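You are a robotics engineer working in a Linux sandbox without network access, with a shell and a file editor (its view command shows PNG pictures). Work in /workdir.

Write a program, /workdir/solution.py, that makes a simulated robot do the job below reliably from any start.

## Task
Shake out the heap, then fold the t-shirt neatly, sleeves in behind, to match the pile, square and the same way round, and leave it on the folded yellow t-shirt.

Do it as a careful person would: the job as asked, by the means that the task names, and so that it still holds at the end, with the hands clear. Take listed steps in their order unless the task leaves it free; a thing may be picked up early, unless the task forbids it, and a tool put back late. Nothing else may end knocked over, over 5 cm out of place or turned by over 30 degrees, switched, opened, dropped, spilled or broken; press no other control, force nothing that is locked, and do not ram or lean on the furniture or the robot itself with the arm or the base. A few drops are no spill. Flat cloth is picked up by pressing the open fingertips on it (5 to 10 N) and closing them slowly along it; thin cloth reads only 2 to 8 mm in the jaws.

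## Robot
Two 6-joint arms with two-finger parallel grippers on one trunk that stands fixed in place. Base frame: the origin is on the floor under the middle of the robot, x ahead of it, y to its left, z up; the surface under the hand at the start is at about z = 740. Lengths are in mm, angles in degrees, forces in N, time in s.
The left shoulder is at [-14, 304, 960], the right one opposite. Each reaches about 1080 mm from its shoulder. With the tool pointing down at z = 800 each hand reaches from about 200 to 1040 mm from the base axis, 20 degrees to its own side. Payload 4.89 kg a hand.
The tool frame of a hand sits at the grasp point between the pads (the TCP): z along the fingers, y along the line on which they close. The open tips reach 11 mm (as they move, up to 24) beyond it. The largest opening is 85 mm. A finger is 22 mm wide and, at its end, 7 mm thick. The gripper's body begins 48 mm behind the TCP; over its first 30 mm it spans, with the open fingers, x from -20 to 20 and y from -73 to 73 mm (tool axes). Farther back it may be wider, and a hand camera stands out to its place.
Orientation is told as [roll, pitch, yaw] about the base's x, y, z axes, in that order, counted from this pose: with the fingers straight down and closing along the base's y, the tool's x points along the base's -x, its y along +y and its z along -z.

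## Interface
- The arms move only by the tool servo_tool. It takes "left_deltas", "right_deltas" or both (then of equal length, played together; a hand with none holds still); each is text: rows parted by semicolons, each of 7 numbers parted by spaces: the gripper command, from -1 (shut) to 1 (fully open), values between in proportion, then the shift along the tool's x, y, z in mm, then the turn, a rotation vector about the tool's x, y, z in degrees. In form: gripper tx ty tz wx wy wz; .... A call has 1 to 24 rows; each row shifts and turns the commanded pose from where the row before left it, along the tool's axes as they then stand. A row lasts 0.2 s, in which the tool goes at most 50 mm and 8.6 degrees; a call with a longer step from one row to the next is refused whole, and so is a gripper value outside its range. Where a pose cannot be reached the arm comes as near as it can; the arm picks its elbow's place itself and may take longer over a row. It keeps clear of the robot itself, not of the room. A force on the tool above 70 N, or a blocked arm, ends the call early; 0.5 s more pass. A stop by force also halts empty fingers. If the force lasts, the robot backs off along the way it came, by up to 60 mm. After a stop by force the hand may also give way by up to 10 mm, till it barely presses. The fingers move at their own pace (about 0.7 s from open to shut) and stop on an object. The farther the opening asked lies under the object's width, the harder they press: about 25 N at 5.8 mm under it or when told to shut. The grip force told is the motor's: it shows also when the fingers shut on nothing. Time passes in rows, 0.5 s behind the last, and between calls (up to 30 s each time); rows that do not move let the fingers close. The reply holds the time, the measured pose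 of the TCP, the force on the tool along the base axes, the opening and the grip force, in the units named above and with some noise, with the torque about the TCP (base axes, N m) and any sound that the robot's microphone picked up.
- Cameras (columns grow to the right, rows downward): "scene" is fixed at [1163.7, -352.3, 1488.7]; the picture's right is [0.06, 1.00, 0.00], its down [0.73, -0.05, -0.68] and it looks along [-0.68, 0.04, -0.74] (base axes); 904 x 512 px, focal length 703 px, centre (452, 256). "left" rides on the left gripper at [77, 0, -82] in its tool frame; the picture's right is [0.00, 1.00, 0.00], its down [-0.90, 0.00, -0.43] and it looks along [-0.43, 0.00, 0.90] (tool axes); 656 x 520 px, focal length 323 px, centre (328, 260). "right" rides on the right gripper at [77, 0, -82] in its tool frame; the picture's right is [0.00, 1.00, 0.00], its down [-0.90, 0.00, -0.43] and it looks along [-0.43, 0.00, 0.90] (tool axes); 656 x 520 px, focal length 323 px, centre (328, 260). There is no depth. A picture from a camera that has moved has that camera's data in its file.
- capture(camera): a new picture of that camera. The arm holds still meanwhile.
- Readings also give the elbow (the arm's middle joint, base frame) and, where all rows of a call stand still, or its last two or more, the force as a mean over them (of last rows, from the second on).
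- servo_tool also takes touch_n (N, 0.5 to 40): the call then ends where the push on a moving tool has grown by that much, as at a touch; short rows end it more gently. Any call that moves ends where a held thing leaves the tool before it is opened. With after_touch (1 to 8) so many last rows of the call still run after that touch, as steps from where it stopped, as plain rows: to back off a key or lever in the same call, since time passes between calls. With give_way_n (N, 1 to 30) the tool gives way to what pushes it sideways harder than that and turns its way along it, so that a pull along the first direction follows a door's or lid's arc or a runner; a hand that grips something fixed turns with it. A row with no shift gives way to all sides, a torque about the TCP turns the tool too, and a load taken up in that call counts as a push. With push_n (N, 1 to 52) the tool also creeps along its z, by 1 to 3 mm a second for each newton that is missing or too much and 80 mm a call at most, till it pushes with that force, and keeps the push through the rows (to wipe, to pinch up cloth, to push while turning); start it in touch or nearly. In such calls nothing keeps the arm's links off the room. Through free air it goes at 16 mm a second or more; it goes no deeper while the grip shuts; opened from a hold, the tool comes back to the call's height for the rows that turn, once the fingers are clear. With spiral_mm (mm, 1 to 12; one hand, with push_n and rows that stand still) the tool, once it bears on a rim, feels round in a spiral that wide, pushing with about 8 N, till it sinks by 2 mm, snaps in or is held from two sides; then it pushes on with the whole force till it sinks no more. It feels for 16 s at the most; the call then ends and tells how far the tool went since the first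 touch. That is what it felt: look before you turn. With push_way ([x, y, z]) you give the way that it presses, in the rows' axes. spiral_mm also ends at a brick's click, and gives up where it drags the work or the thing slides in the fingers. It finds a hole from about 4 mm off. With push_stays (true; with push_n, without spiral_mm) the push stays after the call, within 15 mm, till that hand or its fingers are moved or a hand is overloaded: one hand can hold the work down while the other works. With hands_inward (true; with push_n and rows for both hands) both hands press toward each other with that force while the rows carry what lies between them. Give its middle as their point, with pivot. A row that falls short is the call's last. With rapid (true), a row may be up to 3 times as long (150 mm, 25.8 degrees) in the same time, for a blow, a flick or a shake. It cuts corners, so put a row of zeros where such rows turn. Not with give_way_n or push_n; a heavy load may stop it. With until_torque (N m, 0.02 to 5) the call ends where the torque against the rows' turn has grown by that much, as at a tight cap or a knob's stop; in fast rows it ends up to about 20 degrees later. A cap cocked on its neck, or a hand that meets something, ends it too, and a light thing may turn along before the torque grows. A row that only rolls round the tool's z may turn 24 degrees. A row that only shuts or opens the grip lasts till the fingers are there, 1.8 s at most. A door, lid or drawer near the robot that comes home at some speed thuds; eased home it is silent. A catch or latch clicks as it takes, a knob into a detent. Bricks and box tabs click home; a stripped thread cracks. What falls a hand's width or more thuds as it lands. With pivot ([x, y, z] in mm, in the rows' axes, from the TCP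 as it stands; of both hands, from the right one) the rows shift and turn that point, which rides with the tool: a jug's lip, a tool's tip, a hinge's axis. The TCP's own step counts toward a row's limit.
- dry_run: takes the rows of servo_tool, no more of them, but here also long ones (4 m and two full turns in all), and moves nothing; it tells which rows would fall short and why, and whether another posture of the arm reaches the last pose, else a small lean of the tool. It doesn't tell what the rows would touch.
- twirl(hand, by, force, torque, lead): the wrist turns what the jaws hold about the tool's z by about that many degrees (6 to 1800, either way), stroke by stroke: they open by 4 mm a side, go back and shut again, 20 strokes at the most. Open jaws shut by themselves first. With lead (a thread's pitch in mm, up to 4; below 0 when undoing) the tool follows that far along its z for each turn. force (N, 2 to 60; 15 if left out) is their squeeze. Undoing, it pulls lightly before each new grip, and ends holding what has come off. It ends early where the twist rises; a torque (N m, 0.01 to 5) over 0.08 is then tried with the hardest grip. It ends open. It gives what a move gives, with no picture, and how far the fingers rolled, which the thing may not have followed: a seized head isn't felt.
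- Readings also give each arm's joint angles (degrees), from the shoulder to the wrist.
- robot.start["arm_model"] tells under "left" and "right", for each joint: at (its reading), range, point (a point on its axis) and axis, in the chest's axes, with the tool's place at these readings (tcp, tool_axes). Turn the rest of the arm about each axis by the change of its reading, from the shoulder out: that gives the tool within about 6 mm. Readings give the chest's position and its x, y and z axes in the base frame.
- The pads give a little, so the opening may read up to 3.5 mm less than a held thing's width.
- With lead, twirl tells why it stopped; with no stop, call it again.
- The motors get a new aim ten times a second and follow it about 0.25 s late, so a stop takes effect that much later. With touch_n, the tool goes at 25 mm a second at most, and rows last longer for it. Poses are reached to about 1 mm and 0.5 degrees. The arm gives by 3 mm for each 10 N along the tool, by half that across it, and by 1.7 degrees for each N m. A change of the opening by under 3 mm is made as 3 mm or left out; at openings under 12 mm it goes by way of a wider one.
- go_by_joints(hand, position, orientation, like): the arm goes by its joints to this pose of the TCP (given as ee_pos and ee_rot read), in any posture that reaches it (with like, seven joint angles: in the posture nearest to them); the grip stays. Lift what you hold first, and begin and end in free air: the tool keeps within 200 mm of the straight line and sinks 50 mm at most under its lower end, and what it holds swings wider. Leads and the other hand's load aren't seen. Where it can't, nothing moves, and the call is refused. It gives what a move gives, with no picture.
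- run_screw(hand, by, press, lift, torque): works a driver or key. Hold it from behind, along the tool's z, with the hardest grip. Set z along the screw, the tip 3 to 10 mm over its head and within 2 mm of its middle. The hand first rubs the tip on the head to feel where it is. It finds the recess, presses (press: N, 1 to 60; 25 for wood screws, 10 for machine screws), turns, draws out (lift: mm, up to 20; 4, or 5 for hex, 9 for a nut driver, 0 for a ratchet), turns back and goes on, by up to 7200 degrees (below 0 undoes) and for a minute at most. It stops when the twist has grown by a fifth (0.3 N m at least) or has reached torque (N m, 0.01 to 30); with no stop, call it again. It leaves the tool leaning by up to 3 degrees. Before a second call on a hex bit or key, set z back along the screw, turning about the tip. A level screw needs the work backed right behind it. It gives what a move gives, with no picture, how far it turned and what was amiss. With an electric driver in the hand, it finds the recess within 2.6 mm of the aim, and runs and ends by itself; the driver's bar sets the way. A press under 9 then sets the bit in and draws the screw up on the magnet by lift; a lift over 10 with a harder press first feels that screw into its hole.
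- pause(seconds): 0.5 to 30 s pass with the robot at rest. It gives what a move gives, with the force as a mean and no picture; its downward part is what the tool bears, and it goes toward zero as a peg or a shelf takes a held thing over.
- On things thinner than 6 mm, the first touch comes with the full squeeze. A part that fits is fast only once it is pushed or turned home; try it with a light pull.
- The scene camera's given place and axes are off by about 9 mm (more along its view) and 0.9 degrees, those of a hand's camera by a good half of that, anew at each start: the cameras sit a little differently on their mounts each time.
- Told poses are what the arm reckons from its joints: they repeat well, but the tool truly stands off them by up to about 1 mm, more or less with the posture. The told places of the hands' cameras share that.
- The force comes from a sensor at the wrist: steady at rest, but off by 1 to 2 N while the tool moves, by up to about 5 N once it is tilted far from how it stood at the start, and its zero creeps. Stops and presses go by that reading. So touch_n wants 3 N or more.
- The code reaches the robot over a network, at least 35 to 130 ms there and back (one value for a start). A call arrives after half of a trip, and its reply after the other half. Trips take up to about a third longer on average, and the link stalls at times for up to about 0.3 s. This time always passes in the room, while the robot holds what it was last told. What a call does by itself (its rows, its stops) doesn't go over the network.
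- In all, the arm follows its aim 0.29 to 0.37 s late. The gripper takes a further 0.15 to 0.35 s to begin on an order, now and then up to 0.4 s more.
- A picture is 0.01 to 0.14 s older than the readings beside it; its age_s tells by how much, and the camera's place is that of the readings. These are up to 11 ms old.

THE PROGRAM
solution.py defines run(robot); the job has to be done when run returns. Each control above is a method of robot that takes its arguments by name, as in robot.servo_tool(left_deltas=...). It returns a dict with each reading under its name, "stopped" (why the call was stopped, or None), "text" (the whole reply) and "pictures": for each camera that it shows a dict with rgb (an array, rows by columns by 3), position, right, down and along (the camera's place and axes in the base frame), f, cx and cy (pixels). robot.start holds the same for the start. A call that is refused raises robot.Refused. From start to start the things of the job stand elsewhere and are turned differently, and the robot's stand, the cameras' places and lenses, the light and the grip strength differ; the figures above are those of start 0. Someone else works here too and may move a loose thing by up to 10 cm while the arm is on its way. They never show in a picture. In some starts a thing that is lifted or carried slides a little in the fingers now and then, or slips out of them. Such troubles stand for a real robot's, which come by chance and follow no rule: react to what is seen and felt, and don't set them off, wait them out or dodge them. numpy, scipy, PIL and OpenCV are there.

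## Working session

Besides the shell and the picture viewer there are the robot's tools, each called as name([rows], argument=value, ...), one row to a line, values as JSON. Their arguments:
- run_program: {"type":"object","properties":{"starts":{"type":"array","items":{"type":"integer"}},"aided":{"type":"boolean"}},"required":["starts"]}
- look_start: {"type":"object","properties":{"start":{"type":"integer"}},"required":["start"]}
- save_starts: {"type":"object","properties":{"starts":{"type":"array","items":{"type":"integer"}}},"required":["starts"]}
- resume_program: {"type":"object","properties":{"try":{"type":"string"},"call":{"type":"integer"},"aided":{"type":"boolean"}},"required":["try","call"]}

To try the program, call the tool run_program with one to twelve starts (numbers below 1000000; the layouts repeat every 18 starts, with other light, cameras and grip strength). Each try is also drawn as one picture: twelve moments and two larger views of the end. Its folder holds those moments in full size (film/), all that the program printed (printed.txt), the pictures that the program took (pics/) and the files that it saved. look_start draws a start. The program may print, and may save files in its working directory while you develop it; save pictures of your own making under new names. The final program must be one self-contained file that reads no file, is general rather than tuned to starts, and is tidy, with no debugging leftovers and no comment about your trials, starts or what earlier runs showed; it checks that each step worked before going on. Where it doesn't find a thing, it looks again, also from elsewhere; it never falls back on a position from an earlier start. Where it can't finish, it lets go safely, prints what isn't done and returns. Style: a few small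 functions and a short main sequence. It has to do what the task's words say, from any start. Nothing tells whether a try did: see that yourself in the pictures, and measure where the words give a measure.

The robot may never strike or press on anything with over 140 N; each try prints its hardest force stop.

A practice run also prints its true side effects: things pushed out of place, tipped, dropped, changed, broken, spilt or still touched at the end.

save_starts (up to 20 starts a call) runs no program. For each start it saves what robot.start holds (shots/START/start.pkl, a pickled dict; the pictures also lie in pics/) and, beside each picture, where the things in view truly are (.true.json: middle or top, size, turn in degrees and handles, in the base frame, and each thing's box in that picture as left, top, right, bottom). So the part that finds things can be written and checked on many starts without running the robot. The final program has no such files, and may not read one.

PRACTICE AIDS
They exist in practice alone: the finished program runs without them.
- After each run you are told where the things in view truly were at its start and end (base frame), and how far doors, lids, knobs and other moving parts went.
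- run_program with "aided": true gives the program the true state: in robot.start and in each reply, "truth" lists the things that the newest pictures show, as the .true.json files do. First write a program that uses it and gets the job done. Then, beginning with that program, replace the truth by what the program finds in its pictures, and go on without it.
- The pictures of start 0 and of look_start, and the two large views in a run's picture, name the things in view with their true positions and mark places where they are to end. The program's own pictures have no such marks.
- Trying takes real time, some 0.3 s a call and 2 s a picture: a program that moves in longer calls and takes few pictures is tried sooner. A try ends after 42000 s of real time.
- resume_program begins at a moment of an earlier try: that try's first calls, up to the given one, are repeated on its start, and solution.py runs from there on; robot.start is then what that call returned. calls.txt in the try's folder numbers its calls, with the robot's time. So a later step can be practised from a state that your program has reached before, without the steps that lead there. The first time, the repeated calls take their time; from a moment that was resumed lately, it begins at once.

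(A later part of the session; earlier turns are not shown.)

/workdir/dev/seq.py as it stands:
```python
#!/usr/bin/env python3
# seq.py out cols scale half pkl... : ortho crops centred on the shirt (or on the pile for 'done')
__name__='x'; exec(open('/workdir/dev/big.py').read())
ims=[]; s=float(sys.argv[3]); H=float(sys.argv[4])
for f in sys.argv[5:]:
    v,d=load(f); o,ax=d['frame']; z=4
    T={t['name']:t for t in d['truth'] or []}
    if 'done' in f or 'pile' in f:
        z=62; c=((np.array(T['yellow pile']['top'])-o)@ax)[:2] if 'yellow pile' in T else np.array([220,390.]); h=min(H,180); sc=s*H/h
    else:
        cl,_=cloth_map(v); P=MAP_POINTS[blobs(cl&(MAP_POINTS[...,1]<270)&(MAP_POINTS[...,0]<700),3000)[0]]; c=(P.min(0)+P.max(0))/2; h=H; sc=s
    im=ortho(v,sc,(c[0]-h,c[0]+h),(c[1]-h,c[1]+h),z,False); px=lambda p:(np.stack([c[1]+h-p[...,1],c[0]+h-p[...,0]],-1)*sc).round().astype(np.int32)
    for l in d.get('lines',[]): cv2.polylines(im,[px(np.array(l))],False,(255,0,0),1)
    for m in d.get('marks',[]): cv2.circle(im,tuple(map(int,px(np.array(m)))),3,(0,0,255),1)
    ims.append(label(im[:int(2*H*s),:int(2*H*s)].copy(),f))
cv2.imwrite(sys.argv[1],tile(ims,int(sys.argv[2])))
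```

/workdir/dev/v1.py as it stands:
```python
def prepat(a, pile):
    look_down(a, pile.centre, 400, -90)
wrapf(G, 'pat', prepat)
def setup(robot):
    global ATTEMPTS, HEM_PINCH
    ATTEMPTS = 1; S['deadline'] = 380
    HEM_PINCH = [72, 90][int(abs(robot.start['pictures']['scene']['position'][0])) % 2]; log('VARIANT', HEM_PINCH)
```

View /workdir/dev/v.png

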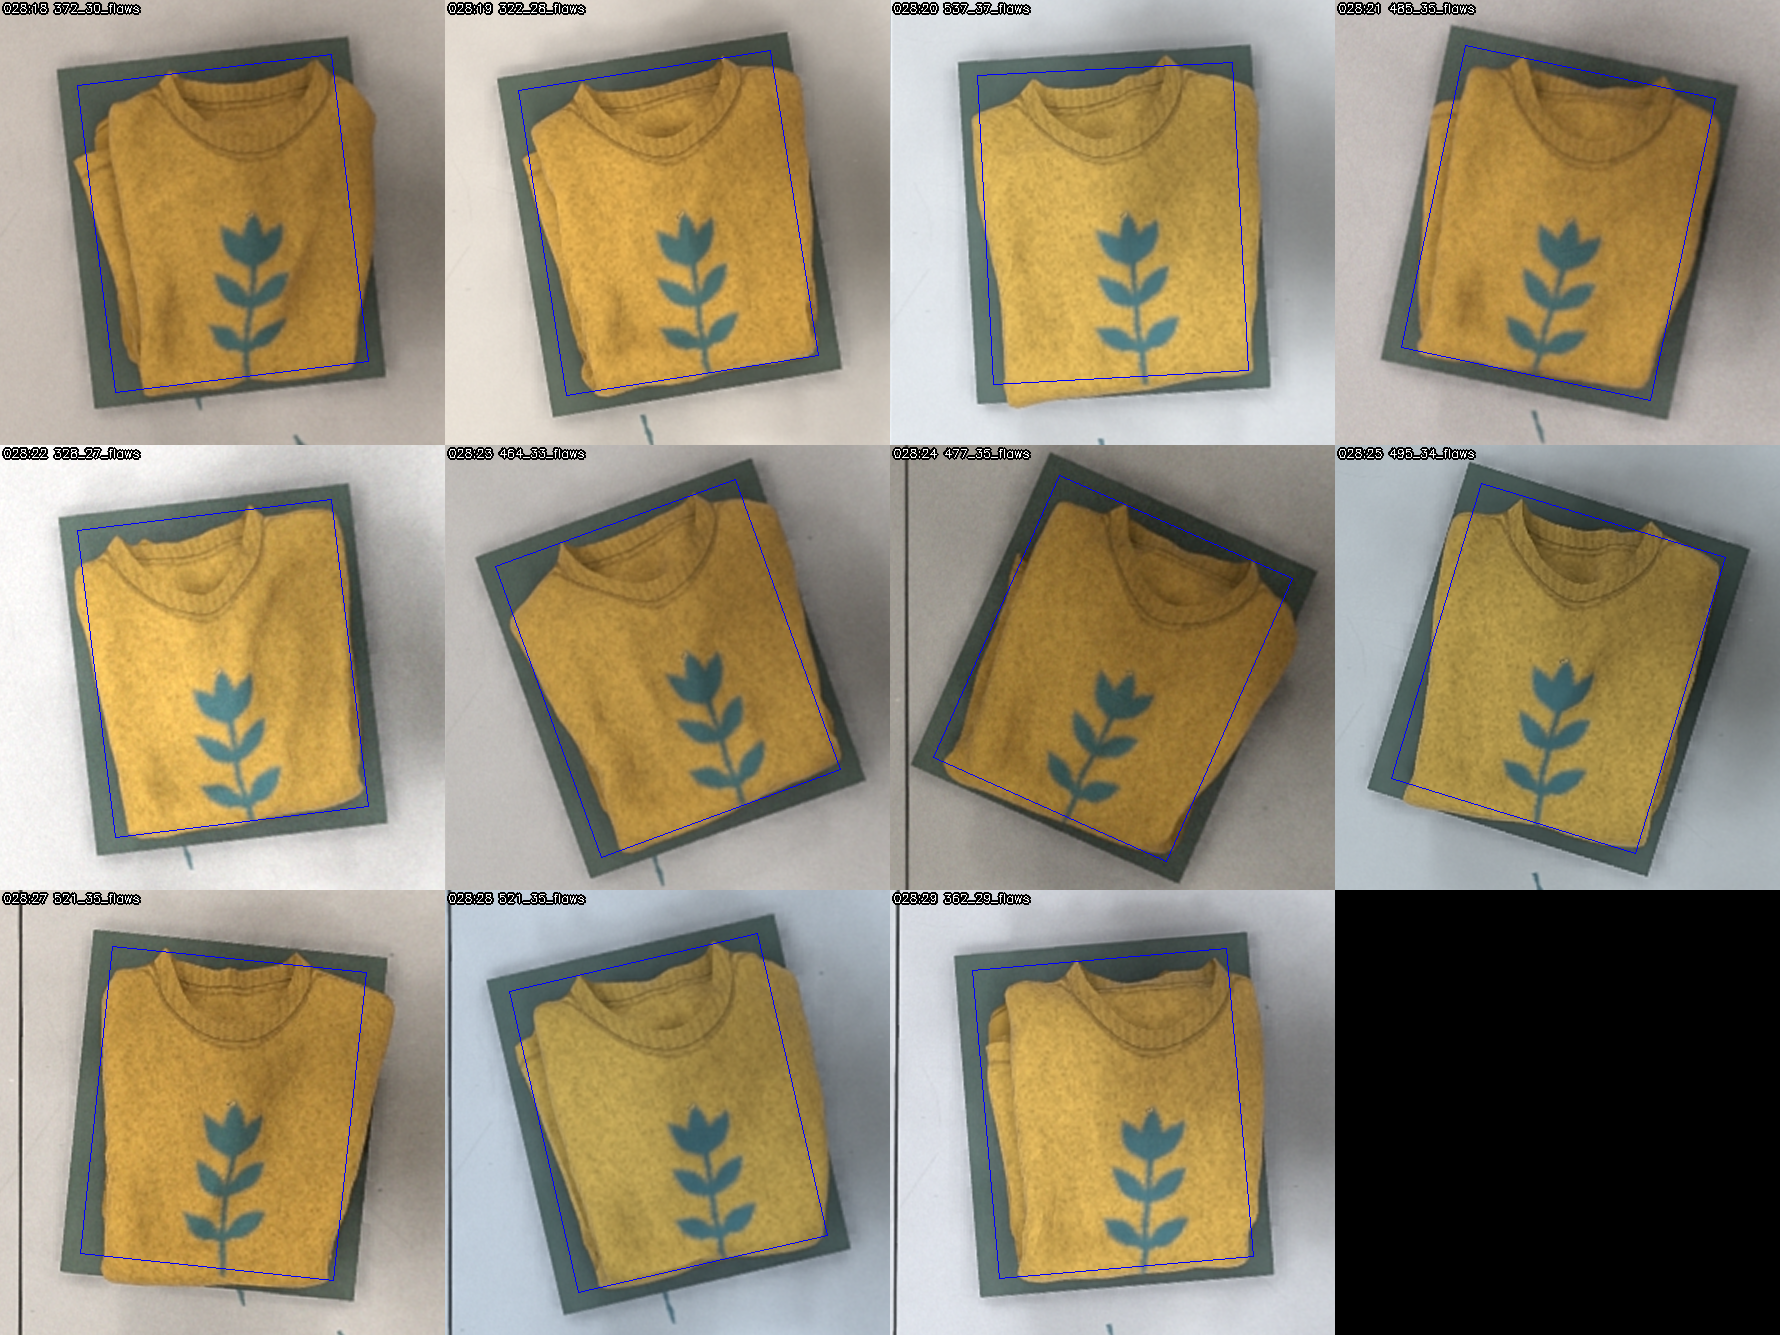

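```bash
cd /workdir; python3 dev/seq.py dev/v.png 6 1.05 150 $(ls -v runs/028_start*/k*see-packet.pkl); python3 dev/seq.py dev/v2.png 4 0.9 250 $(for d in $(ls -dv runs/028_start*); do ls $d/k*fold-in-half.pkl 2>/dev/null | tail -1; done)
```

```text
(no output)
```

View /workdir/dev/v.png

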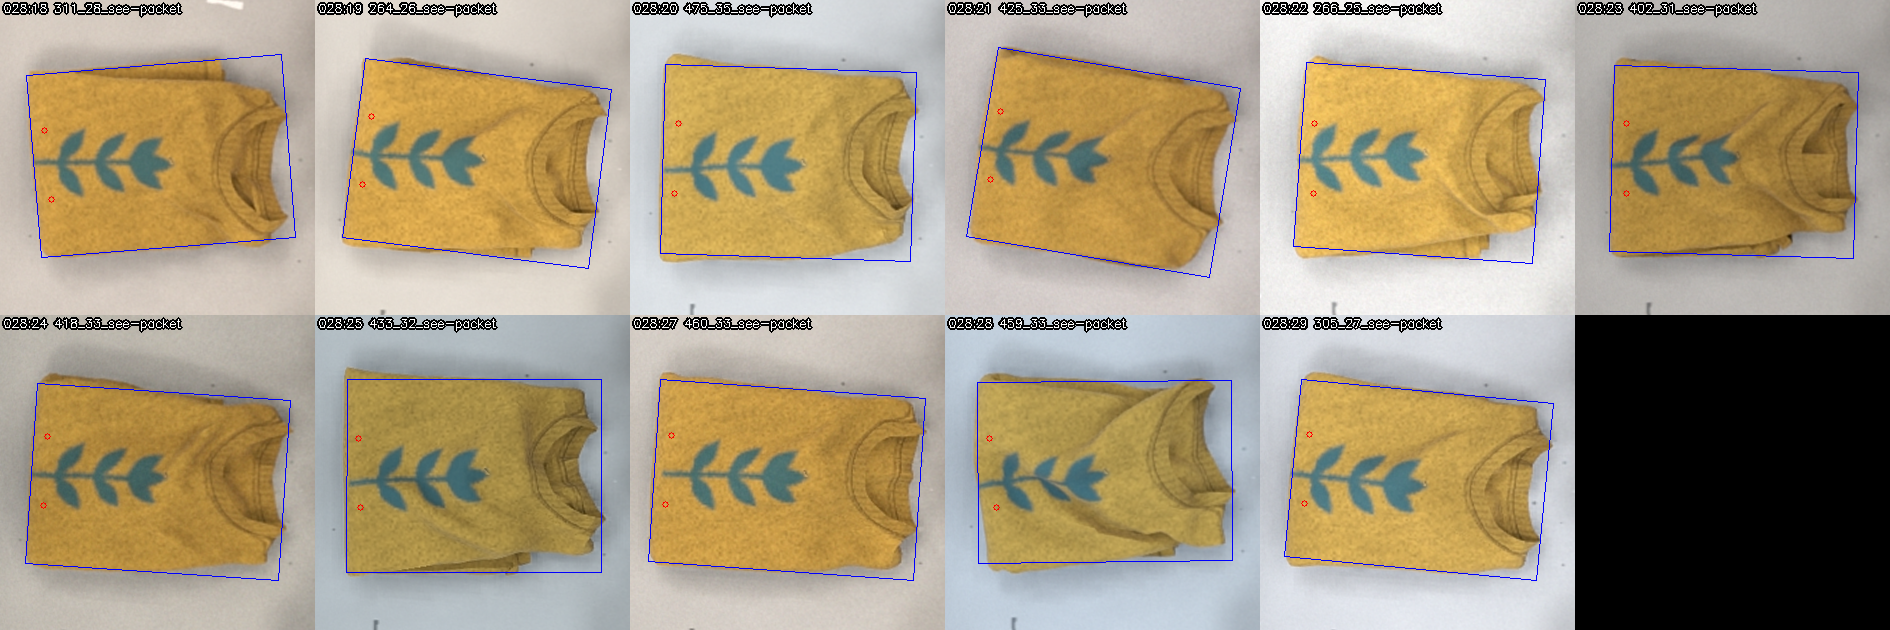

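View /workdir/dev/v2.png

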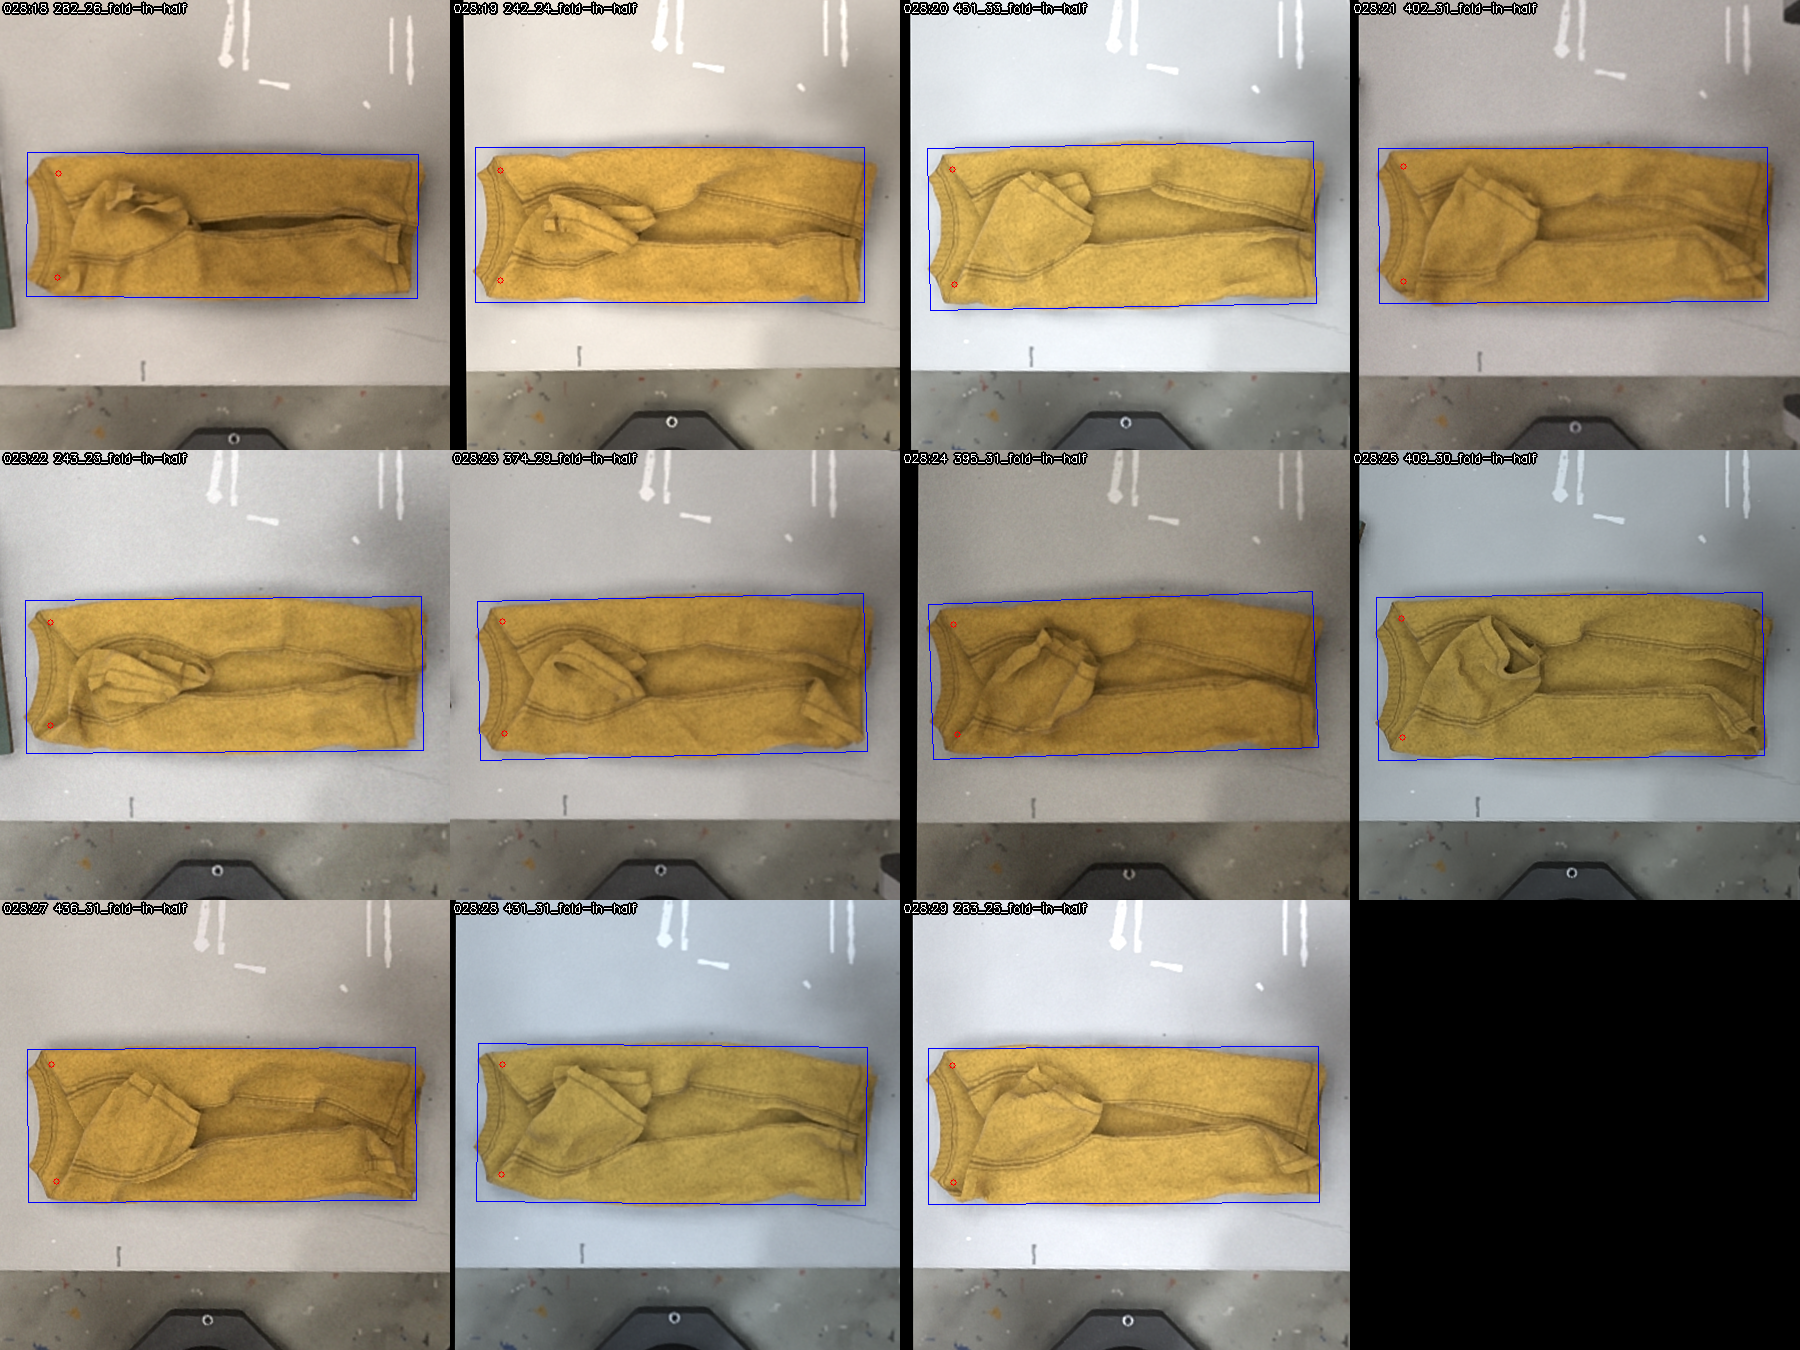

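```bash
cd /workdir; ls; ls runs | tail -20; wc -l src/*.py dev/hook.py dev/v1.py; cat dev/b.sh; cat src/a_core.py
```

```text
dev
pics
runs
shots
solution.py
src
start0
024_start17
024_start2
024_start3
024_start4
024_start5
025_start5
026_start5
027_start5
028_start18
028_start19
028_start20
028_start21
028_start22
028_start23
028_start24
028_start25
028_start26
028_start27
028_start28
028_start29
  322 src/a_core.py
  134 src/b_shirt.py
  131 src/c_look.py
  220 src/d_spread.py
  281 src/e_fold.py
   97 dev/hook.py
    7 dev/v1.py
 1192 total
#!/bin/bash
cd /workdir; cat src/*.py "${@}" > solution.py
if [[ "$*" == *v1.py* ]]; then sed -i 's/raise Trouble("the sides are not/log("WOULD the sides are not/; s/raise Trouble("the fold does not/log("WOULD the fold does not/' solution.py; fi
python3 -c "import ast;ast.parse(open('solution.py').read())"; date
"""Shake out the t-shirt, fold it like those on the pile and lay it on top of them."""
import cv2
import numpy as np
from scipy import ndimage
from scipy.optimize import least_squares
from scipy.spatial.transform import Rotation


class Trouble(Exception):
    """A step did not work."""


class Missed(Trouble):
    """A pinch came up empty; the cloth lies much as it did."""


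# ---------------------------------------------------------------- geometry
UP = np.array([0.0, 0.0, 1.0])
DOWN = np.diag([-1.0, 1.0, -1.0])


def unit(v):
    v = np.asarray(v, float)
    return v / max(np.linalg.norm(v), 1e-9)


def heading(v):
    return float(np.degrees(np.arctan2(v[1], v[0])))


def way(angle):
    return np.array([np.cos(np.radians(angle)), np.sin(np.radians(angle))])


def wrap(angle, period=360.0):
    return (angle + period / 2) % period - period / 2


def at(xy, z):
    return np.array([xy[0], xy[1], z], float)


def turn_z(angle):
    return Rotation.from_euler("z", angle, degrees=True).as_matrix()


def swing(tilt, toward):
    """The turn that swings what points down toward this heading."""
    return Rotation.from_rotvec(tilt * at(way(toward - 90), 0), degrees=True).as_matrix()


def tool(yaw, tilt=0.0, toward=None):
    """Fingers down and turned by yaw, then their tips swung by tilt toward a heading."""
    return swing(tilt, yaw if toward is None else toward) @ turn_z(yaw) @ DOWN


def yaw_of(rotation):
    return wrap(heading(rotation[:, 1]) - 90)


def spin_between(start, end):
    """The turn from one rotation of the tool to another, the way round that the wrist can go."""
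    spin = Rotation.from_matrix(start.T @ end).as_rotvec(degrees=True)
    change = yaw_of(end) - yaw_of(start)
    return spin - 360 * unit(spin) if abs(change) > 120 and change * (start @ spin)[2] < 0 else spin


def extent(points, axis, band, step=10.0):
    """The usual least and greatest coordinate of an outline along one axis, over a band of the other."""
    cuts = [points[abs(points[:, 1 - axis] - c) <= step / 2, axis] for c in np.arange(band[0], band[1] + 1, step)]
    ends = [(cut.min(), cut.max()) for cut in cuts if len(cut)]
    return np.median(ends, axis=0) if ends else np.zeros(2)


# ---------------------------------------------------------------- the robot
HANDS = ("left", "right")
OPEN, SHUT = 85.0, 0.0
ARM_BASE = {"left": (60.0, 420.0, 0.0), "right": (60.0, -420.0, 0.0)}
ARM_SPAN = {"left": 798.0, "right": 750.0}
WRIST_SIDE = {"left": 127.0, "right": -127.0}
WRIST_OUT, WRIST_DROP = 100.0, 242.0
SURFACE = 740.0


def tip_reach(opening):
    """How far the fingertips stand beyond the TCP at this opening."""
    return 57.15 * np.sqrt(1 - ((opening / 2 - 5.1) / 57.15) ** 2) - 32.6


def as_text(rows):
    return "; ".join(" ".join("%.3f" % x for x in row) for row in rows)


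class View:
    """A picture with its camera's pose."""

    def __init__(self, rgb, origin, axes, f, centre):
        self.rgb, self.origin, self.axes, self.f, self.centre = rgb, origin, axes, f, centre

    def project(self, points):
        local = (np.asarray(points, float) - self.origin) @ self.axes
        return self.centre + self.f * local[..., :2] / np.maximum(local[..., 2:], 1.0)

    def sample(self, image, grid, z, outside=0.0):
        """The values that an image of this view has on a grid of places at height z."""
        pixels = self.project(np.dstack([grid, np.full(grid.shape[:2], z)])).astype(np.float32)
        return cv2.remap(image.astype(np.float32), pixels[..., 0], pixels[..., 1], cv2.INTER_LINEAR, borderValue=outside)


class Arms:
    """The robot in the table's frame: x from its near edge inward, y to the left, z up from its top."""

    def __init__(self, robot):
        self.robot, self.state = robot, dict(robot.start)
        self.origin, self.axes = SURFACE * UP, np.eye(3)
        self.opening = {h: OPEN for h in HANDS}
        self.lens_shift = np.zeros(3)  # the right camera's offset from its given place, in its own axes
        self.wide = True               # whether the left wrist keeps wide of the right shoulder

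    def local(self, point):
        return (np.asarray(point, float) - self.origin) @ self.axes

    def pos(self, hand):
        return self.local(self.state[hand + "_ee_pos"])

    def rot(self, hand):
        return self.axes.T @ Rotation.from_euler("xyz", self.state[hand + "_ee_rot"], degrees=True).as_matrix() @ DOWN

    def yaw(self, hand):
        return yaw_of(self.rot(hand))

    def width(self, hand):
        return float(self.state[hand + "_grip_width"])

    def base(self, hand):
        return self.local(np.add(self.robot.start["chest position"], ARM_BASE[hand]))

    def look(self):
        picture = self.robot.capture(camera="right")["pictures"]["right"]
        axes = self.axes.T @ np.array([picture["right"], picture["down"], picture["along"]], float).T
        return View(picture["rgb"], self.local(picture["position"]) + axes @ self.lens_shift, axes,
                    picture["f"], np.array([picture["cx"], picture["cy"]]) - 0.5)

    def rows(self, stops, step):
        """The rows of straight legs. A stop maps a hand to (position, rotation, opening), where None keeps what was;
        it may also give its own "step" in mm a row, or its least number of "rows"."""
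        hands = [h for h in HANDS if any(h in stop for stop in stops)]
        now = {h: (self.pos(h), self.rot(h), self.opening[h]) for h in hands}
        rows = {h: [] for h in hands}
        for stop in stops:
            goal = {h: [old if new is None else new for new, old in zip((*stop.get(h, ()), None, None, None), now[h])]
                    for h in hands}
            shift = {h: goal[h][0] - now[h][0] for h in hands}
            spin = {h: spin_between(now[h][1], goal[h][1]) for h in hands}
            pace = stop.get("step", step)
            need = max(max(np.linalg.norm(shift[h]) / pace, np.linalg.norm(spin[h]) / max(8.0, pace / 6.0)) for h in hands)
            count = max(stop.get("rows", 1), int(np.ceil(need)))
            for h in hands:
                command = np.clip(2 * goal[h][2] / OPEN - 1, -1, 1)
                for k in range(count):
                    axes = now[h][1] @ Rotation.from_rotvec(spin[h] * k / count, degrees=True).as_matrix()
                    rows[h].append((command, *(shift[h] @ axes / count), *(spin[h] / count)))
            now = goal
        return {h: np.array(rows[h]) for h in hands}

    def go(self, *stops, step=45.0, **options):
        """Play the legs; tells why the robot stopped early, if it did."""
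        rows = self.rows(stops, step)
        every = np.vstack(list(rows.values()))
        if np.linalg.norm(every[:, 1:4], axis=1).max() > 49.9 or np.linalg.norm(every[:, 4:], axis=1).max() > 8.5:
            options["rapid"] = True
        for first in range(0, len(every) // len(rows), 24):
            part = {h: r[first:first + 24] for h, r in rows.items()}
            try:
                self.state.update(self.robot.servo_tool(**{h + "_deltas": as_text(r) for h, r in part.items()}, **options))
            except self.robot.Refused as refusal:
                return str(refusal)
            self.opening.update({h: (r[-1, 0] + 1) * OPEN / 2 for h, r in part.items()})
            if self.state["stopped"]:
                return self.state["stopped"]
            if "out of reach" in self.state["text"]:
                return "a pose was out of reach"
        return None

    def must(self, *stops, **options):
        reason = self.go(*stops, **options)
        if reason:
            raise Trouble(reason)

    def can(self, *stops):
        """Would the arms get through these legs?"""
        rows = self.rows([{h: stop[h] for h in HANDS if h in stop} for stop in stops], 140.0)
        return "fall short" not in self.robot.dry_run(**{h + "_deltas": as_text(r[:24]) for h, r in rows.items()})["text"]

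    def choose(self, options):
        """The first list of stops that the arms get through, or else the last one."""
        return next((stops for stops in options[:-1] if self.can(*stops)), options[-1])

    def reaches(self, hand, point, rotation):
        """Is this pose within the arm's length?"""
        wrist = point - WRIST_DROP * rotation[:, 2] - self.base(hand)
        aside = np.arcsin(np.clip(WRIST_SIDE[hand] / np.linalg.norm(wrist[:2]), -1, 1))
        ahead = way(heading(wrist) + np.degrees(aside))
        link = WRIST_OUT * unit([-rotation[2, 2], rotation[:2, 2] @ ahead])
        return np.hypot(wrist[:2] @ ahead - link[0], wrist[2] - link[1]) <= ARM_SPAN[hand]

    def toward(self, hand, point):
        """The heading in which the fingers lean."""
        outward = heading(np.asarray(point)[:2] - self.base(hand)[:2])
        return outward - (np.interp(point[1], (-150, 0, 150), (30, 24, 0)) if hand == "left" and self.wide else 0)

    def lean(self, hand, point, yaw=None):
        """The least tilt of the fingers with which the arm reaches this point."""
        toward = self.toward(hand, point)
        radius = np.linalg.norm(point[:2] - self.base(hand)[:2])
        least = np.interp(point[1], (-30, 100), (42, 24)) if hand == "left" else np.interp(radius, (200, 290), (-20, 0))
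        most = np.interp(point[2], (20, 400), (54, 80))
        return next((tilt for tilt in np.arange(least, most, 2.0)
                     if self.reaches(hand, point, tool(toward if yaw is None else yaw, tilt, toward))), most)

    def pose(self, hand, point, yaw=None):
        toward = self.toward(hand, point)
        return point, tool(toward if yaw is None else yaw, self.lean(hand, point, yaw), toward)


# ---------------------------------------------------------------- seeing, on a map of the table
CELL = 2.0
MAP_CORNER = np.array([-80.0, -340.0])
MAP_POINTS = MAP_CORNER + CELL * np.stack(np.meshgrid(np.arange(385), np.arange(520), indexing="ij"), -1)


def to_cells(points):
    return (np.asarray(points, float) - MAP_CORNER) / CELL


def from_cells(cells):
    return np.asarray(cells, float) * CELL + MAP_CORNER


def values_at(field, points):
    return ndimage.map_coordinates(field, to_cells(points).T, order=1, mode="nearest")


def colour_maps(view, z=4.0):
    """Map masks, at height z, of the yellow cloth, its teal print and the green board; the table counts as white."""
    image = cv2.GaussianBlur(view.rgb.astype(np.float32), (0, 0), 0.7) + 1
    light = image.min(-1)
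    r, g, b = np.moveaxis(image / image[light >= np.percentile(light, 70)].mean(0), -1, 0)
    yellow = (b < 0.68 * g) & (g > 0.62 * r) & (g < 0.97 * r) & (r > 0.15)
    teal = (r < 0.79 * g) & (b > 0.70 * g) & (g > 0.25)
    green = (r < 0.92 * g) & (b > 0.80 * g) & (b < 1.03 * g) & (g > 0.22) & (g < 0.65)
    yellow, teal, green = (view.sample(mask, MAP_POINTS, z) > 0.5 for mask in (yellow, teal, green))
    cloth = ndimage.binary_closing(yellow | teal & ndimage.binary_closing(yellow, iterations=8), iterations=2)
    cloth = ndimage.binary_fill_holes(ndimage.binary_opening(cloth, iterations=2))
    return cloth, cloth & teal, ndimage.binary_opening(green & ~cloth, iterations=2)


def crease_map(view, z):
    """Map mask, at height z, of where the shading changes sharply."""
    shade = view.sample(np.log(cv2.GaussianBlur(view.rgb[..., 0].astype(np.float32), (0, 0), 2.0) + 5), MAP_POINTS, z)
    return np.hypot(*np.gradient(shade, CELL)) > 0.014


def fill(polygon):
    mask = np.zeros(MAP_POINTS.shape[:2], np.uint8)
    cv2.fillPoly(mask, [np.round(to_cells(polygon)[:, ::-1]).astype(np.int32)], 1)
    return mask > 0


def area(mask):
    return mask.sum() * CELL ** 2


def middle_of(mask):
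    return MAP_POINTS[mask].mean(0)


def distance_from(mask):
    return CELL * ndimage.distance_transform_edt(~mask)


def blobs(mask, least_area):
    """The connected parts of a map mask, largest first."""
    labels = ndimage.label(mask)[0]
    sizes = np.bincount(labels.ravel())[1:] * CELL ** 2
    return [labels == k + 1 for k in np.argsort(-sizes) if sizes[k] >= least_area]


def outline(mask):
    contour = max(cv2.findContours(mask.astype(np.uint8), cv2.RETR_EXTERNAL, cv2.CHAIN_APPROX_NONE)[0], key=len)
    return from_cells(contour[:, 0, ::-1])


class Stack:
    """Folded cloth from above, as a rectangle: u runs across it and v toward the collar, from its centre."""

    def __init__(self, mask, printed, collar):
        self.mask, self.printed, edge = mask, printed & mask, outline(mask)
        angle = heading(collar) + wrap(cv2.minAreaRect(edge.astype(np.float32))[2] - heading(collar), 90)
        for _ in range(2):
            self.ahead, self.axes = way(angle), np.array([way(angle - 90), way(angle)])
            own = (edge - middle_of(mask)) @ self.axes.T
            span = np.ptp(own[:, 1]) / 4
            near, far = (extent(own, 0, (v - 20, v + 20)).mean() for v in (-span, span))
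            angle -= heading((2 * span, far - near))
        limits = np.array([extent(own, 0, (-80, 70)), (extent(own, 1, (-60, 60))[0], own[:, 1].max())])
        self.centre, self.size = middle_of(mask) + limits.mean(1) @ self.axes, np.ptp(limits, axis=1)
        self.edge = self.own(edge)

    def place(self, points):
        return self.centre + np.asarray(points) @ self.axes

    def own(self, points):
        return (points - self.centre) @ self.axes.T

    def sticks_out(self):
        return (abs(self.edge) - self.size / 2).max()

    def print_top(self):
        """The middle of the print's upper end, on the map."""
        own = self.own(MAP_POINTS[self.printed])
        return self.place((own[own[:, 1] > own[:, 1].max() - 30, 0].mean(), own[:, 1].max()))
```

```bash
cd /workdir; cat src/e_fold.py
```

```text
# ---------------------------------------------------------------- folding
SIDE_ROLL = {1: 13.0, -1: 19.0}  # by how much the far and the near fold round and open out
END_ROLL = 41.0                  # what the rounding of the last fold takes
HEM_TAPER = 5.0                  # the hem half is folded narrower, so that it stays hidden
HEM_PINCH = 72.0                 # how far above the hem a side is taken
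FLAP_LEAN = 32.0                 # how far the fingers trail as they lay a flap down


def see_again(a, pile, flat):
    """A close look at the shirt, with the flat cut kept on its neckline."""
    now = see_shirt(a, pile, flat.place(CUT_MIDDLE), 430)
    flat.follow(now)
    return now


def fold_over(a, edge, goal, bite):
    """Turn a flap over, so that this point of its edge comes to lie at the goal, and stroke its edge flat."""
    ahead, opening = unit(goal - edge), bite + 10
    spot = edge + ahead * (bite - opening / 2)
    if spot[0] < 14:
        spot, bite = spot + ahead * (14 - spot[0]), bite + 14 - spot[0]
    pinch(a, {"right": (spot, grip(a, "right", spot, heading(ahead) + 90))}, opening)
    yaw, end = a.yaw("right"), goal - ahead * (bite + 8)
    reach, legs = np.linalg.norm(end - spot) / 2, []
    for share, rise in ((0.12, 0.5), (0.35, 1.0), (0.65, 1.0), (0.9, 0.4), (1.0, 0.0)):
        tips, rotation = a.pose("right", at(spot + (end - spot) * share, 19 + 0.55 * reach * rise), yaw)
        rotation = swing(-FLAP_LEAN * share, heading(ahead)) @ rotation
        legs.append({"right": (tips - tip_reach(SHUT) * rotation[:, 2], rotation)})
    a.must(*legs, step=25 if reach < 80 else 35)
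    slipped = a.width("right") < EMPTY
    a.go({"right": (None, None, 22.0)})
    a.go({"right": (a.pos("right") + at(ahead * 30, 0),), "step": 15}, {"right": (a.pos("right") + at(ahead * 42, 60),)})
    if slipped:
        raise Missed("the flap slipped out of the hand")


def flap_edge(shape, side, part):
    """How far out, and how far up, the hem or the sleeve of one side is taken."""
    out, v = side * shape[:, 0], shape[:, 1]
    band, spare = (v > 200, 25) if part == "sleeve" else (abs(v - v.min() - HEM_PINCH) < 12, 5)
    level = np.median(v[band & (out > out[band].max() - spare)])
    return out[abs(v - level) < 4].max(), level


def fold_flap(a, pile, flat, side, part, deeper):
    """Turn a part of one side over, to where it belongs by the shirt's shape when flat."""
    out, v = flap_edge(flat.own(see_again(a, pile, flat).edge), side, part)
    flat_out, flat_v = flap_edge(flat.shape, side, part)
    narrower, upward = (2.5, 10) if part == "sleeve" else (HEM_TAPER, 5)
    line = pile.size[0] / 2 - SIDE_ROLL[side] - narrower
    if out - line > 35:
        goal = max(2 * line - flat_out, 6 - pile.size[0] / 2)
        fold_over(a, *flat.place([(side * out, v), (side * goal, flat_v + upward)]), 28 + deeper)


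def see_folded(a, pile, collar, height):
    shirt = see_shirt(a, pile, (175, 0), height)
    return Stack(shirt.mask, shirt.printed, collar)


def slide_nearer(a, pile, deeper):
    """Draw the strip sideways by its near edge; tells whether the left hand now reaches all along it."""
    strip = see_folded(a, pile, (0, 1), 430)
    if not -40 < strip.size[0] - pile.size[0] < 15 or strip.sticks_out() > 25:
        raise Trouble("the sides are not folded in straight")
    spots = {h: strip.place((extent(strip.edge, 0, (v - 5, v + 5))[0] + 12 + deeper, v)) for h, v in zip(HANDS, (115, -125))}
    if max(spot[0] for spot in spots.values()) < 110:
        return True
    goals = {h: (spot[0] - strip.place((0, strip.own(spot)[1]))[0] + 160, spot[1]) for h, spot in spots.items()}
    if not a.reaches("left", *a.pose("left", at(spots["left"], 18))):
        spots, goals = {"right": spots["left"]}, {"right": (140, spots["left"][1])}
    pinch(a, {h: (spot, grip(a, h, spot, heading(strip.ahead))) for h, spot in spots.items()}, 40)
    a.must({h: carry_at(a, h, goal, 6, a.yaw(h)) for h, goal in goals.items()}, step=15)
    release(a, *spots, opening=40)
    return len(spots) == 2


def fold_in_half(a, pile, deeper):
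    """Both hands take the shoulders, draw the strip after them and lay its collar half on its hem half."""
    strip = see_folded(a, pile, (0, 1), 430)
    sides = extent(strip.edge, 0, strip.size[1] / 2 - np.array([60, 40])) + (20, -16)
    spots = [(u, min(extent(strip.edge, 1, (u - 2, u + 2), 4)[1] - 15, strip.size[1] / 2 - 27) - deeper) for u in sides]
    crease = strip.size[1] / 2 - pile.size[1] - END_ROLL
    spots, goals = strip.place(spots), strip.place([(u, 2 * crease - v) for u, v in spots])
    draw = max(70, -65 - goals[0][1])
    tops, goals = spots + (draw - 58) * strip.ahead, goals + draw * strip.ahead
    line = heading(strip.ahead) - 90
    pinch(a, {"left": (spots[0], grip(a, "left", spots[0], line)), "right": (spots[1], tool(line, -10))}, 40, least=1.6)
    rotation = a.rot("right")

    def stop(places, z):
        return {"left": carry_at(a, "left", places[0], z), "right": tips_at(places[1], z, rotation)}
    a.must(stop(spots, 20), stop(spots + (tops - spots) * 0.25, 100), stop(tops, 130), step=25)
    check_hold(a, *HANDS)
    a.must(*[stop(tops + (goals - tops) * share, 20 + 145 * rise)
             for share, rise in ((0.25, 1.0), (0.5, 1.0), (0.8, 0.45), (0.96, 0.08), (1.0, 0.0))], step=30)
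    release(a, *HANDS, opening=30)


def fold(a, pile, shirt):
    """Sides and sleeves onto the back, then in half."""
    a.wide, flat = False, see_shirt(a, pile, shirt.place(CUT_MIDDLE), 430)
    for side in SIDE_ROLL:
        for part in ("hem", "sleeve"):
            until_gripped(fold_flap, a, pile, flat, side, part)
    if not any(until_gripped(slide_nearer, a, pile) for _ in range(3)):
        raise Trouble("the left hand does not reach the t-shirt")
    until_gripped(fold_in_half, a, pile)


# ---------------------------------------------------------------- onto the pile
# The left hand does not reach the pile's far end, so the collar is swung there. Per row: how far the hands are
# from their farthest place, their height over the pile, and the lean of the left one.
SWING = [(-40, 262, 75), (-115, 262, 74), (-210, 262, 73), (-115, 277, 74), (-35, 285, 76), (0, 152, 71), (-10, 60, 64)]
HANDS_APART = 66.0
PATS = [(0, 30), (22, -10), (-22, -10), (0, -55)]


class Crease:
    """Both hands side by side on the folded shirt's crease."""

    def __init__(self, a, packet, bite):
        middle = extent(packet.edge, 0, np.array([20, 40]) - packet.size[1] / 2).mean()
        spots = [(u, extent(packet.edge, 1, (u - 5, u + 5))[0] + bite) for u in middle + np.array([0.5, -0.5]) * HANDS_APART]
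        self.spots = left, right = packet.place(spots)
        self.a, self.middle, self.line, self.span = a, (left + right) / 2, heading(right - left), np.linalg.norm(right - left) + 5

    def take(self):
        """The left hand pinches as upright as it can, and then leans out of the right one's way."""
        a, (left, right) = self.a, self.spots
        a.must({"right": tips_at(right + 110 * way(self.line), 120, tool(self.line)), "step": FAST})
        lean = next((t for t in range(14, 50, 3) if a.reaches("left", *tips_at(left + (8, 0), 0, tool(self.line, t)))
                     and a.can({"left": tips_at(left, 0, tool(self.line, t))})), 50)
        pinch(a, {"left": (left, tool(self.line, lean))}, level=8, least=2.0)
        a.must({"left": tips_at(left, 9, tool(self.line, max(lean, 44)))})
        try:
            pinch(a, {"right": (right, tool(self.line, -7))}, level=8, least=2.0)
        except Missed:
            release(a, "left")
            raise

    def ends(self, middle, line):
        return [middle + side * self.span / 2 * way(line) for side in (-1, 1)]

    def stop(self, middle, z, line, lean, **more):
        a, (left, right) = self.a, self.ends(middle, line)
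        toward = a.toward("left", left) + np.interp(line, (44, 46, 70, 85), (10, 0, 0, 15))
        rotation = tool(line, max(lean, a.lean("left", at(left, z + 10), line)), toward)
        return {"left": tips_at(left, z, rotation), "right": carry_at(a, "right", right, z, line), **more}

    def resting(self, middle, z, line, lean, **more):
        """A stop with the fingers leaning toward the collar, and along the crease as nearly as they took it."""
        for hand, spot, forward, taken in zip(HANDS, self.ends(middle, line), (60, lean), (15, -16)):
            poses = [tips_at(spot, z, swing(forward, line - 90) @ tool(line, taken + change))
                     for change in sorted(range(-50, 51, 5), key=abs)]
            more[hand] = next((pose for pose in poses if self.a.reaches(hand, *pose)), poses[0])
        return more

    def leave(self, back):
        """The left fingers slip out while the right ones still hold."""
        a = self.a
        for hand, opening, path in (("left", 38.0, ((40, 6), (85, 35))), ("right", 34.0, ((6, 30), (15, 70)))):
            a.go({hand: (a.pos(hand) + 4 * UP, None, opening)})
            a.go(*[{hand: (a.pos(hand) + at(along * back, z),)} for along, z in path], step=20)


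def see_packet(a, pile):
    packet = see_folded(a, pile, (0, -1), 330)
    if (abs(packet.size - pile.size - (-12, 19)) > 22).any() or packet.sticks_out() > 18 or area(packet.printed) < area(pile.printed):
        raise Trouble("the fold does not match the pile")
    return packet


def swing_path(a, pile, hold, share):
    """The stops of the swing, at this share of its full length, as far out as the left hand reaches."""
    def stops(far):
        return [hold.stop(pile.place((0, far + share * along)), pile.top + z, heading(pile.ahead) + 90, lean)
                for along, z, lean in SWING]
    for far in range(32, -60, -4):
        if all(a.reaches("left", *stop["left"]) for stop in stops(far + 6)):
            return stops(far)
    raise Trouble("the left hand does not reach the pile")


def lay_on_pile(a, pile, hold, packet):
    """Swing the collar over the pile's far end, and draw the shirt back until it lies square."""
    last, line = pile.place((0, 34 - packet.size[1] / 2)), heading(pile.ahead) + 90
    a.go(*a.choose([swing_path(a, pile, hold, share)[1:] for share in (1.0, 0.75)]), step=149)
    a.go(*a.choose([[hold.resting(last, pile.top + z, line, lean, step=20) for z in (28, 23)] for lean in (13, 0)]))
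    hold.leave(-pile.ahead)


def put_on_pile(a, pile, deeper):
    """Hang the folded shirt from its crease and carry it to the pile; gives its shape on the table."""
    packet = see_packet(a, pile)
    hold, line = Crease(a, packet, 13 + deeper / 2), heading(pile.ahead) + 90
    path = swing_path(a, pile, hold, 1.0)
    hold.take()
    a.must(*[hold.stop(hold.middle + shift * packet.ahead, z, hold.line, lean, step=step)
             for shift, z, lean, step in ((0, 25, 46, 12), (30, 110, 46, 25), (65, 272, 50, 30))],
           hold.stop((hold.middle + pile.centre) / 2 - (40, 0), pile.top + 262, (hold.line + line) / 2, 68),
           path[0], {"rows": 2}, step=35)
    check_hold(a, *HANDS)
    lay_on_pile(a, pile, hold, packet)
    return packet


def pat(a, pile):
    """Press the air out of the fold with the open fingertips."""
    rotation = tool(heading(pile.ahead))
    for spot in pile.place(PATS):
        above, on = ({"right": (*tips_at(spot, pile.top + z, rotation, OPEN), OPEN)} for z in (58, 13))
        a.must(above, step=70)
        a.go(on, step=8, touch_n=4)
        a.go(above)


def flaws(a, pile, packet):
    """What is amiss with the shirt on the pile. Its print tells where its collar is."""
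    now = see_pile(a, [pile.centre], pile.top + 18)
    if area(now.printed) < 0.7 * area(packet.printed):
        return ["its print is hidden"]
    collar = now.print_top() + (packet.size[1] / 2 - packet.own(packet.print_top())[1]) * now.ahead
    own = now.own(MAP_POINTS) - now.own(collar)
    plain = ((distance_from(~now.mask) > 22) & (distance_from(now.printed) > 13)
             & (np.linalg.norm(own + (0, 20), axis=-1) > 72) & ((abs(own[..., 0]) > 16) | (own[..., 1] > -150)))
    found = {"it is too large": (now.size - pile.size).max() > 24,
             "it overhangs the pile": (abs(pile.own(now.place(now.edge))) - pile.size / 2).max() > 23,
             "a part sticks out": now.sticks_out() > 13,
             "its collar is out of place": abs(pile.own(collar) - (0, pile.size[1] / 2)).max() > 20,
             "it is creased": area(now.creased & plain) > 200}
    return [flaw for flaw, there in found.items() if there]


def fetch_from_pile(a, pile):
    """Take the shirt off the pile, if it lies on it or against it."""
    now = see_pile(a, [pile.centre, *SEARCH], pile.top)
    for part in (now.mask, *blobs(now.mask & (distance_from(pile.mask) > 25), 2000)):
        spot = MAP_POINTS[part][distance_from(~part)[part].argmax()]
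        level = feel(a, spot, pile.top + 55, -10)
        if level > pile.top + 2.5 or level < pile.top - 15:
            shake_out(a, (spot, grip(a, "right", spot, heading(pile.ahead))), level)
            return see_pile(a, [pile.centre, *SEARCH], pile.top)
    return now


# ---------------------------------------------------------------- the job
ATTEMPTS, LAST_BEGINNING = 4, 1400.0


def attempt(a, pile):
    fold(a, pile, spread(a, pile))
    pile = see_pile(a, [pile.centre, *SEARCH], pile.top)
    packet = until_gripped(put_on_pile, a, pile)
    pat(a, pile)
    amiss = flaws(a, pile, packet)
    if amiss:
        raise Trouble(", ".join(amiss))


def keep_trying(a, pile):
    """A fold that did not come out neat is shaken out and begun anew."""
    for number in range(ATTEMPTS):
        try:
            return attempt(a, fetch_from_pile(a, pile) if number else pile)
        except Trouble:
            let_go(a)
            if number == ATTEMPTS - 1 or a.state["clock"] > LAST_BEGINNING:
                raise


def run(robot):
    a = Arms(robot)
    try:
        find_table(a)
        keep_trying(a, find_pile(a))
    except Trouble as trouble:
        let_go(a)
        print("The t-shirt is not neatly folded on the pile:", trouble)
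```

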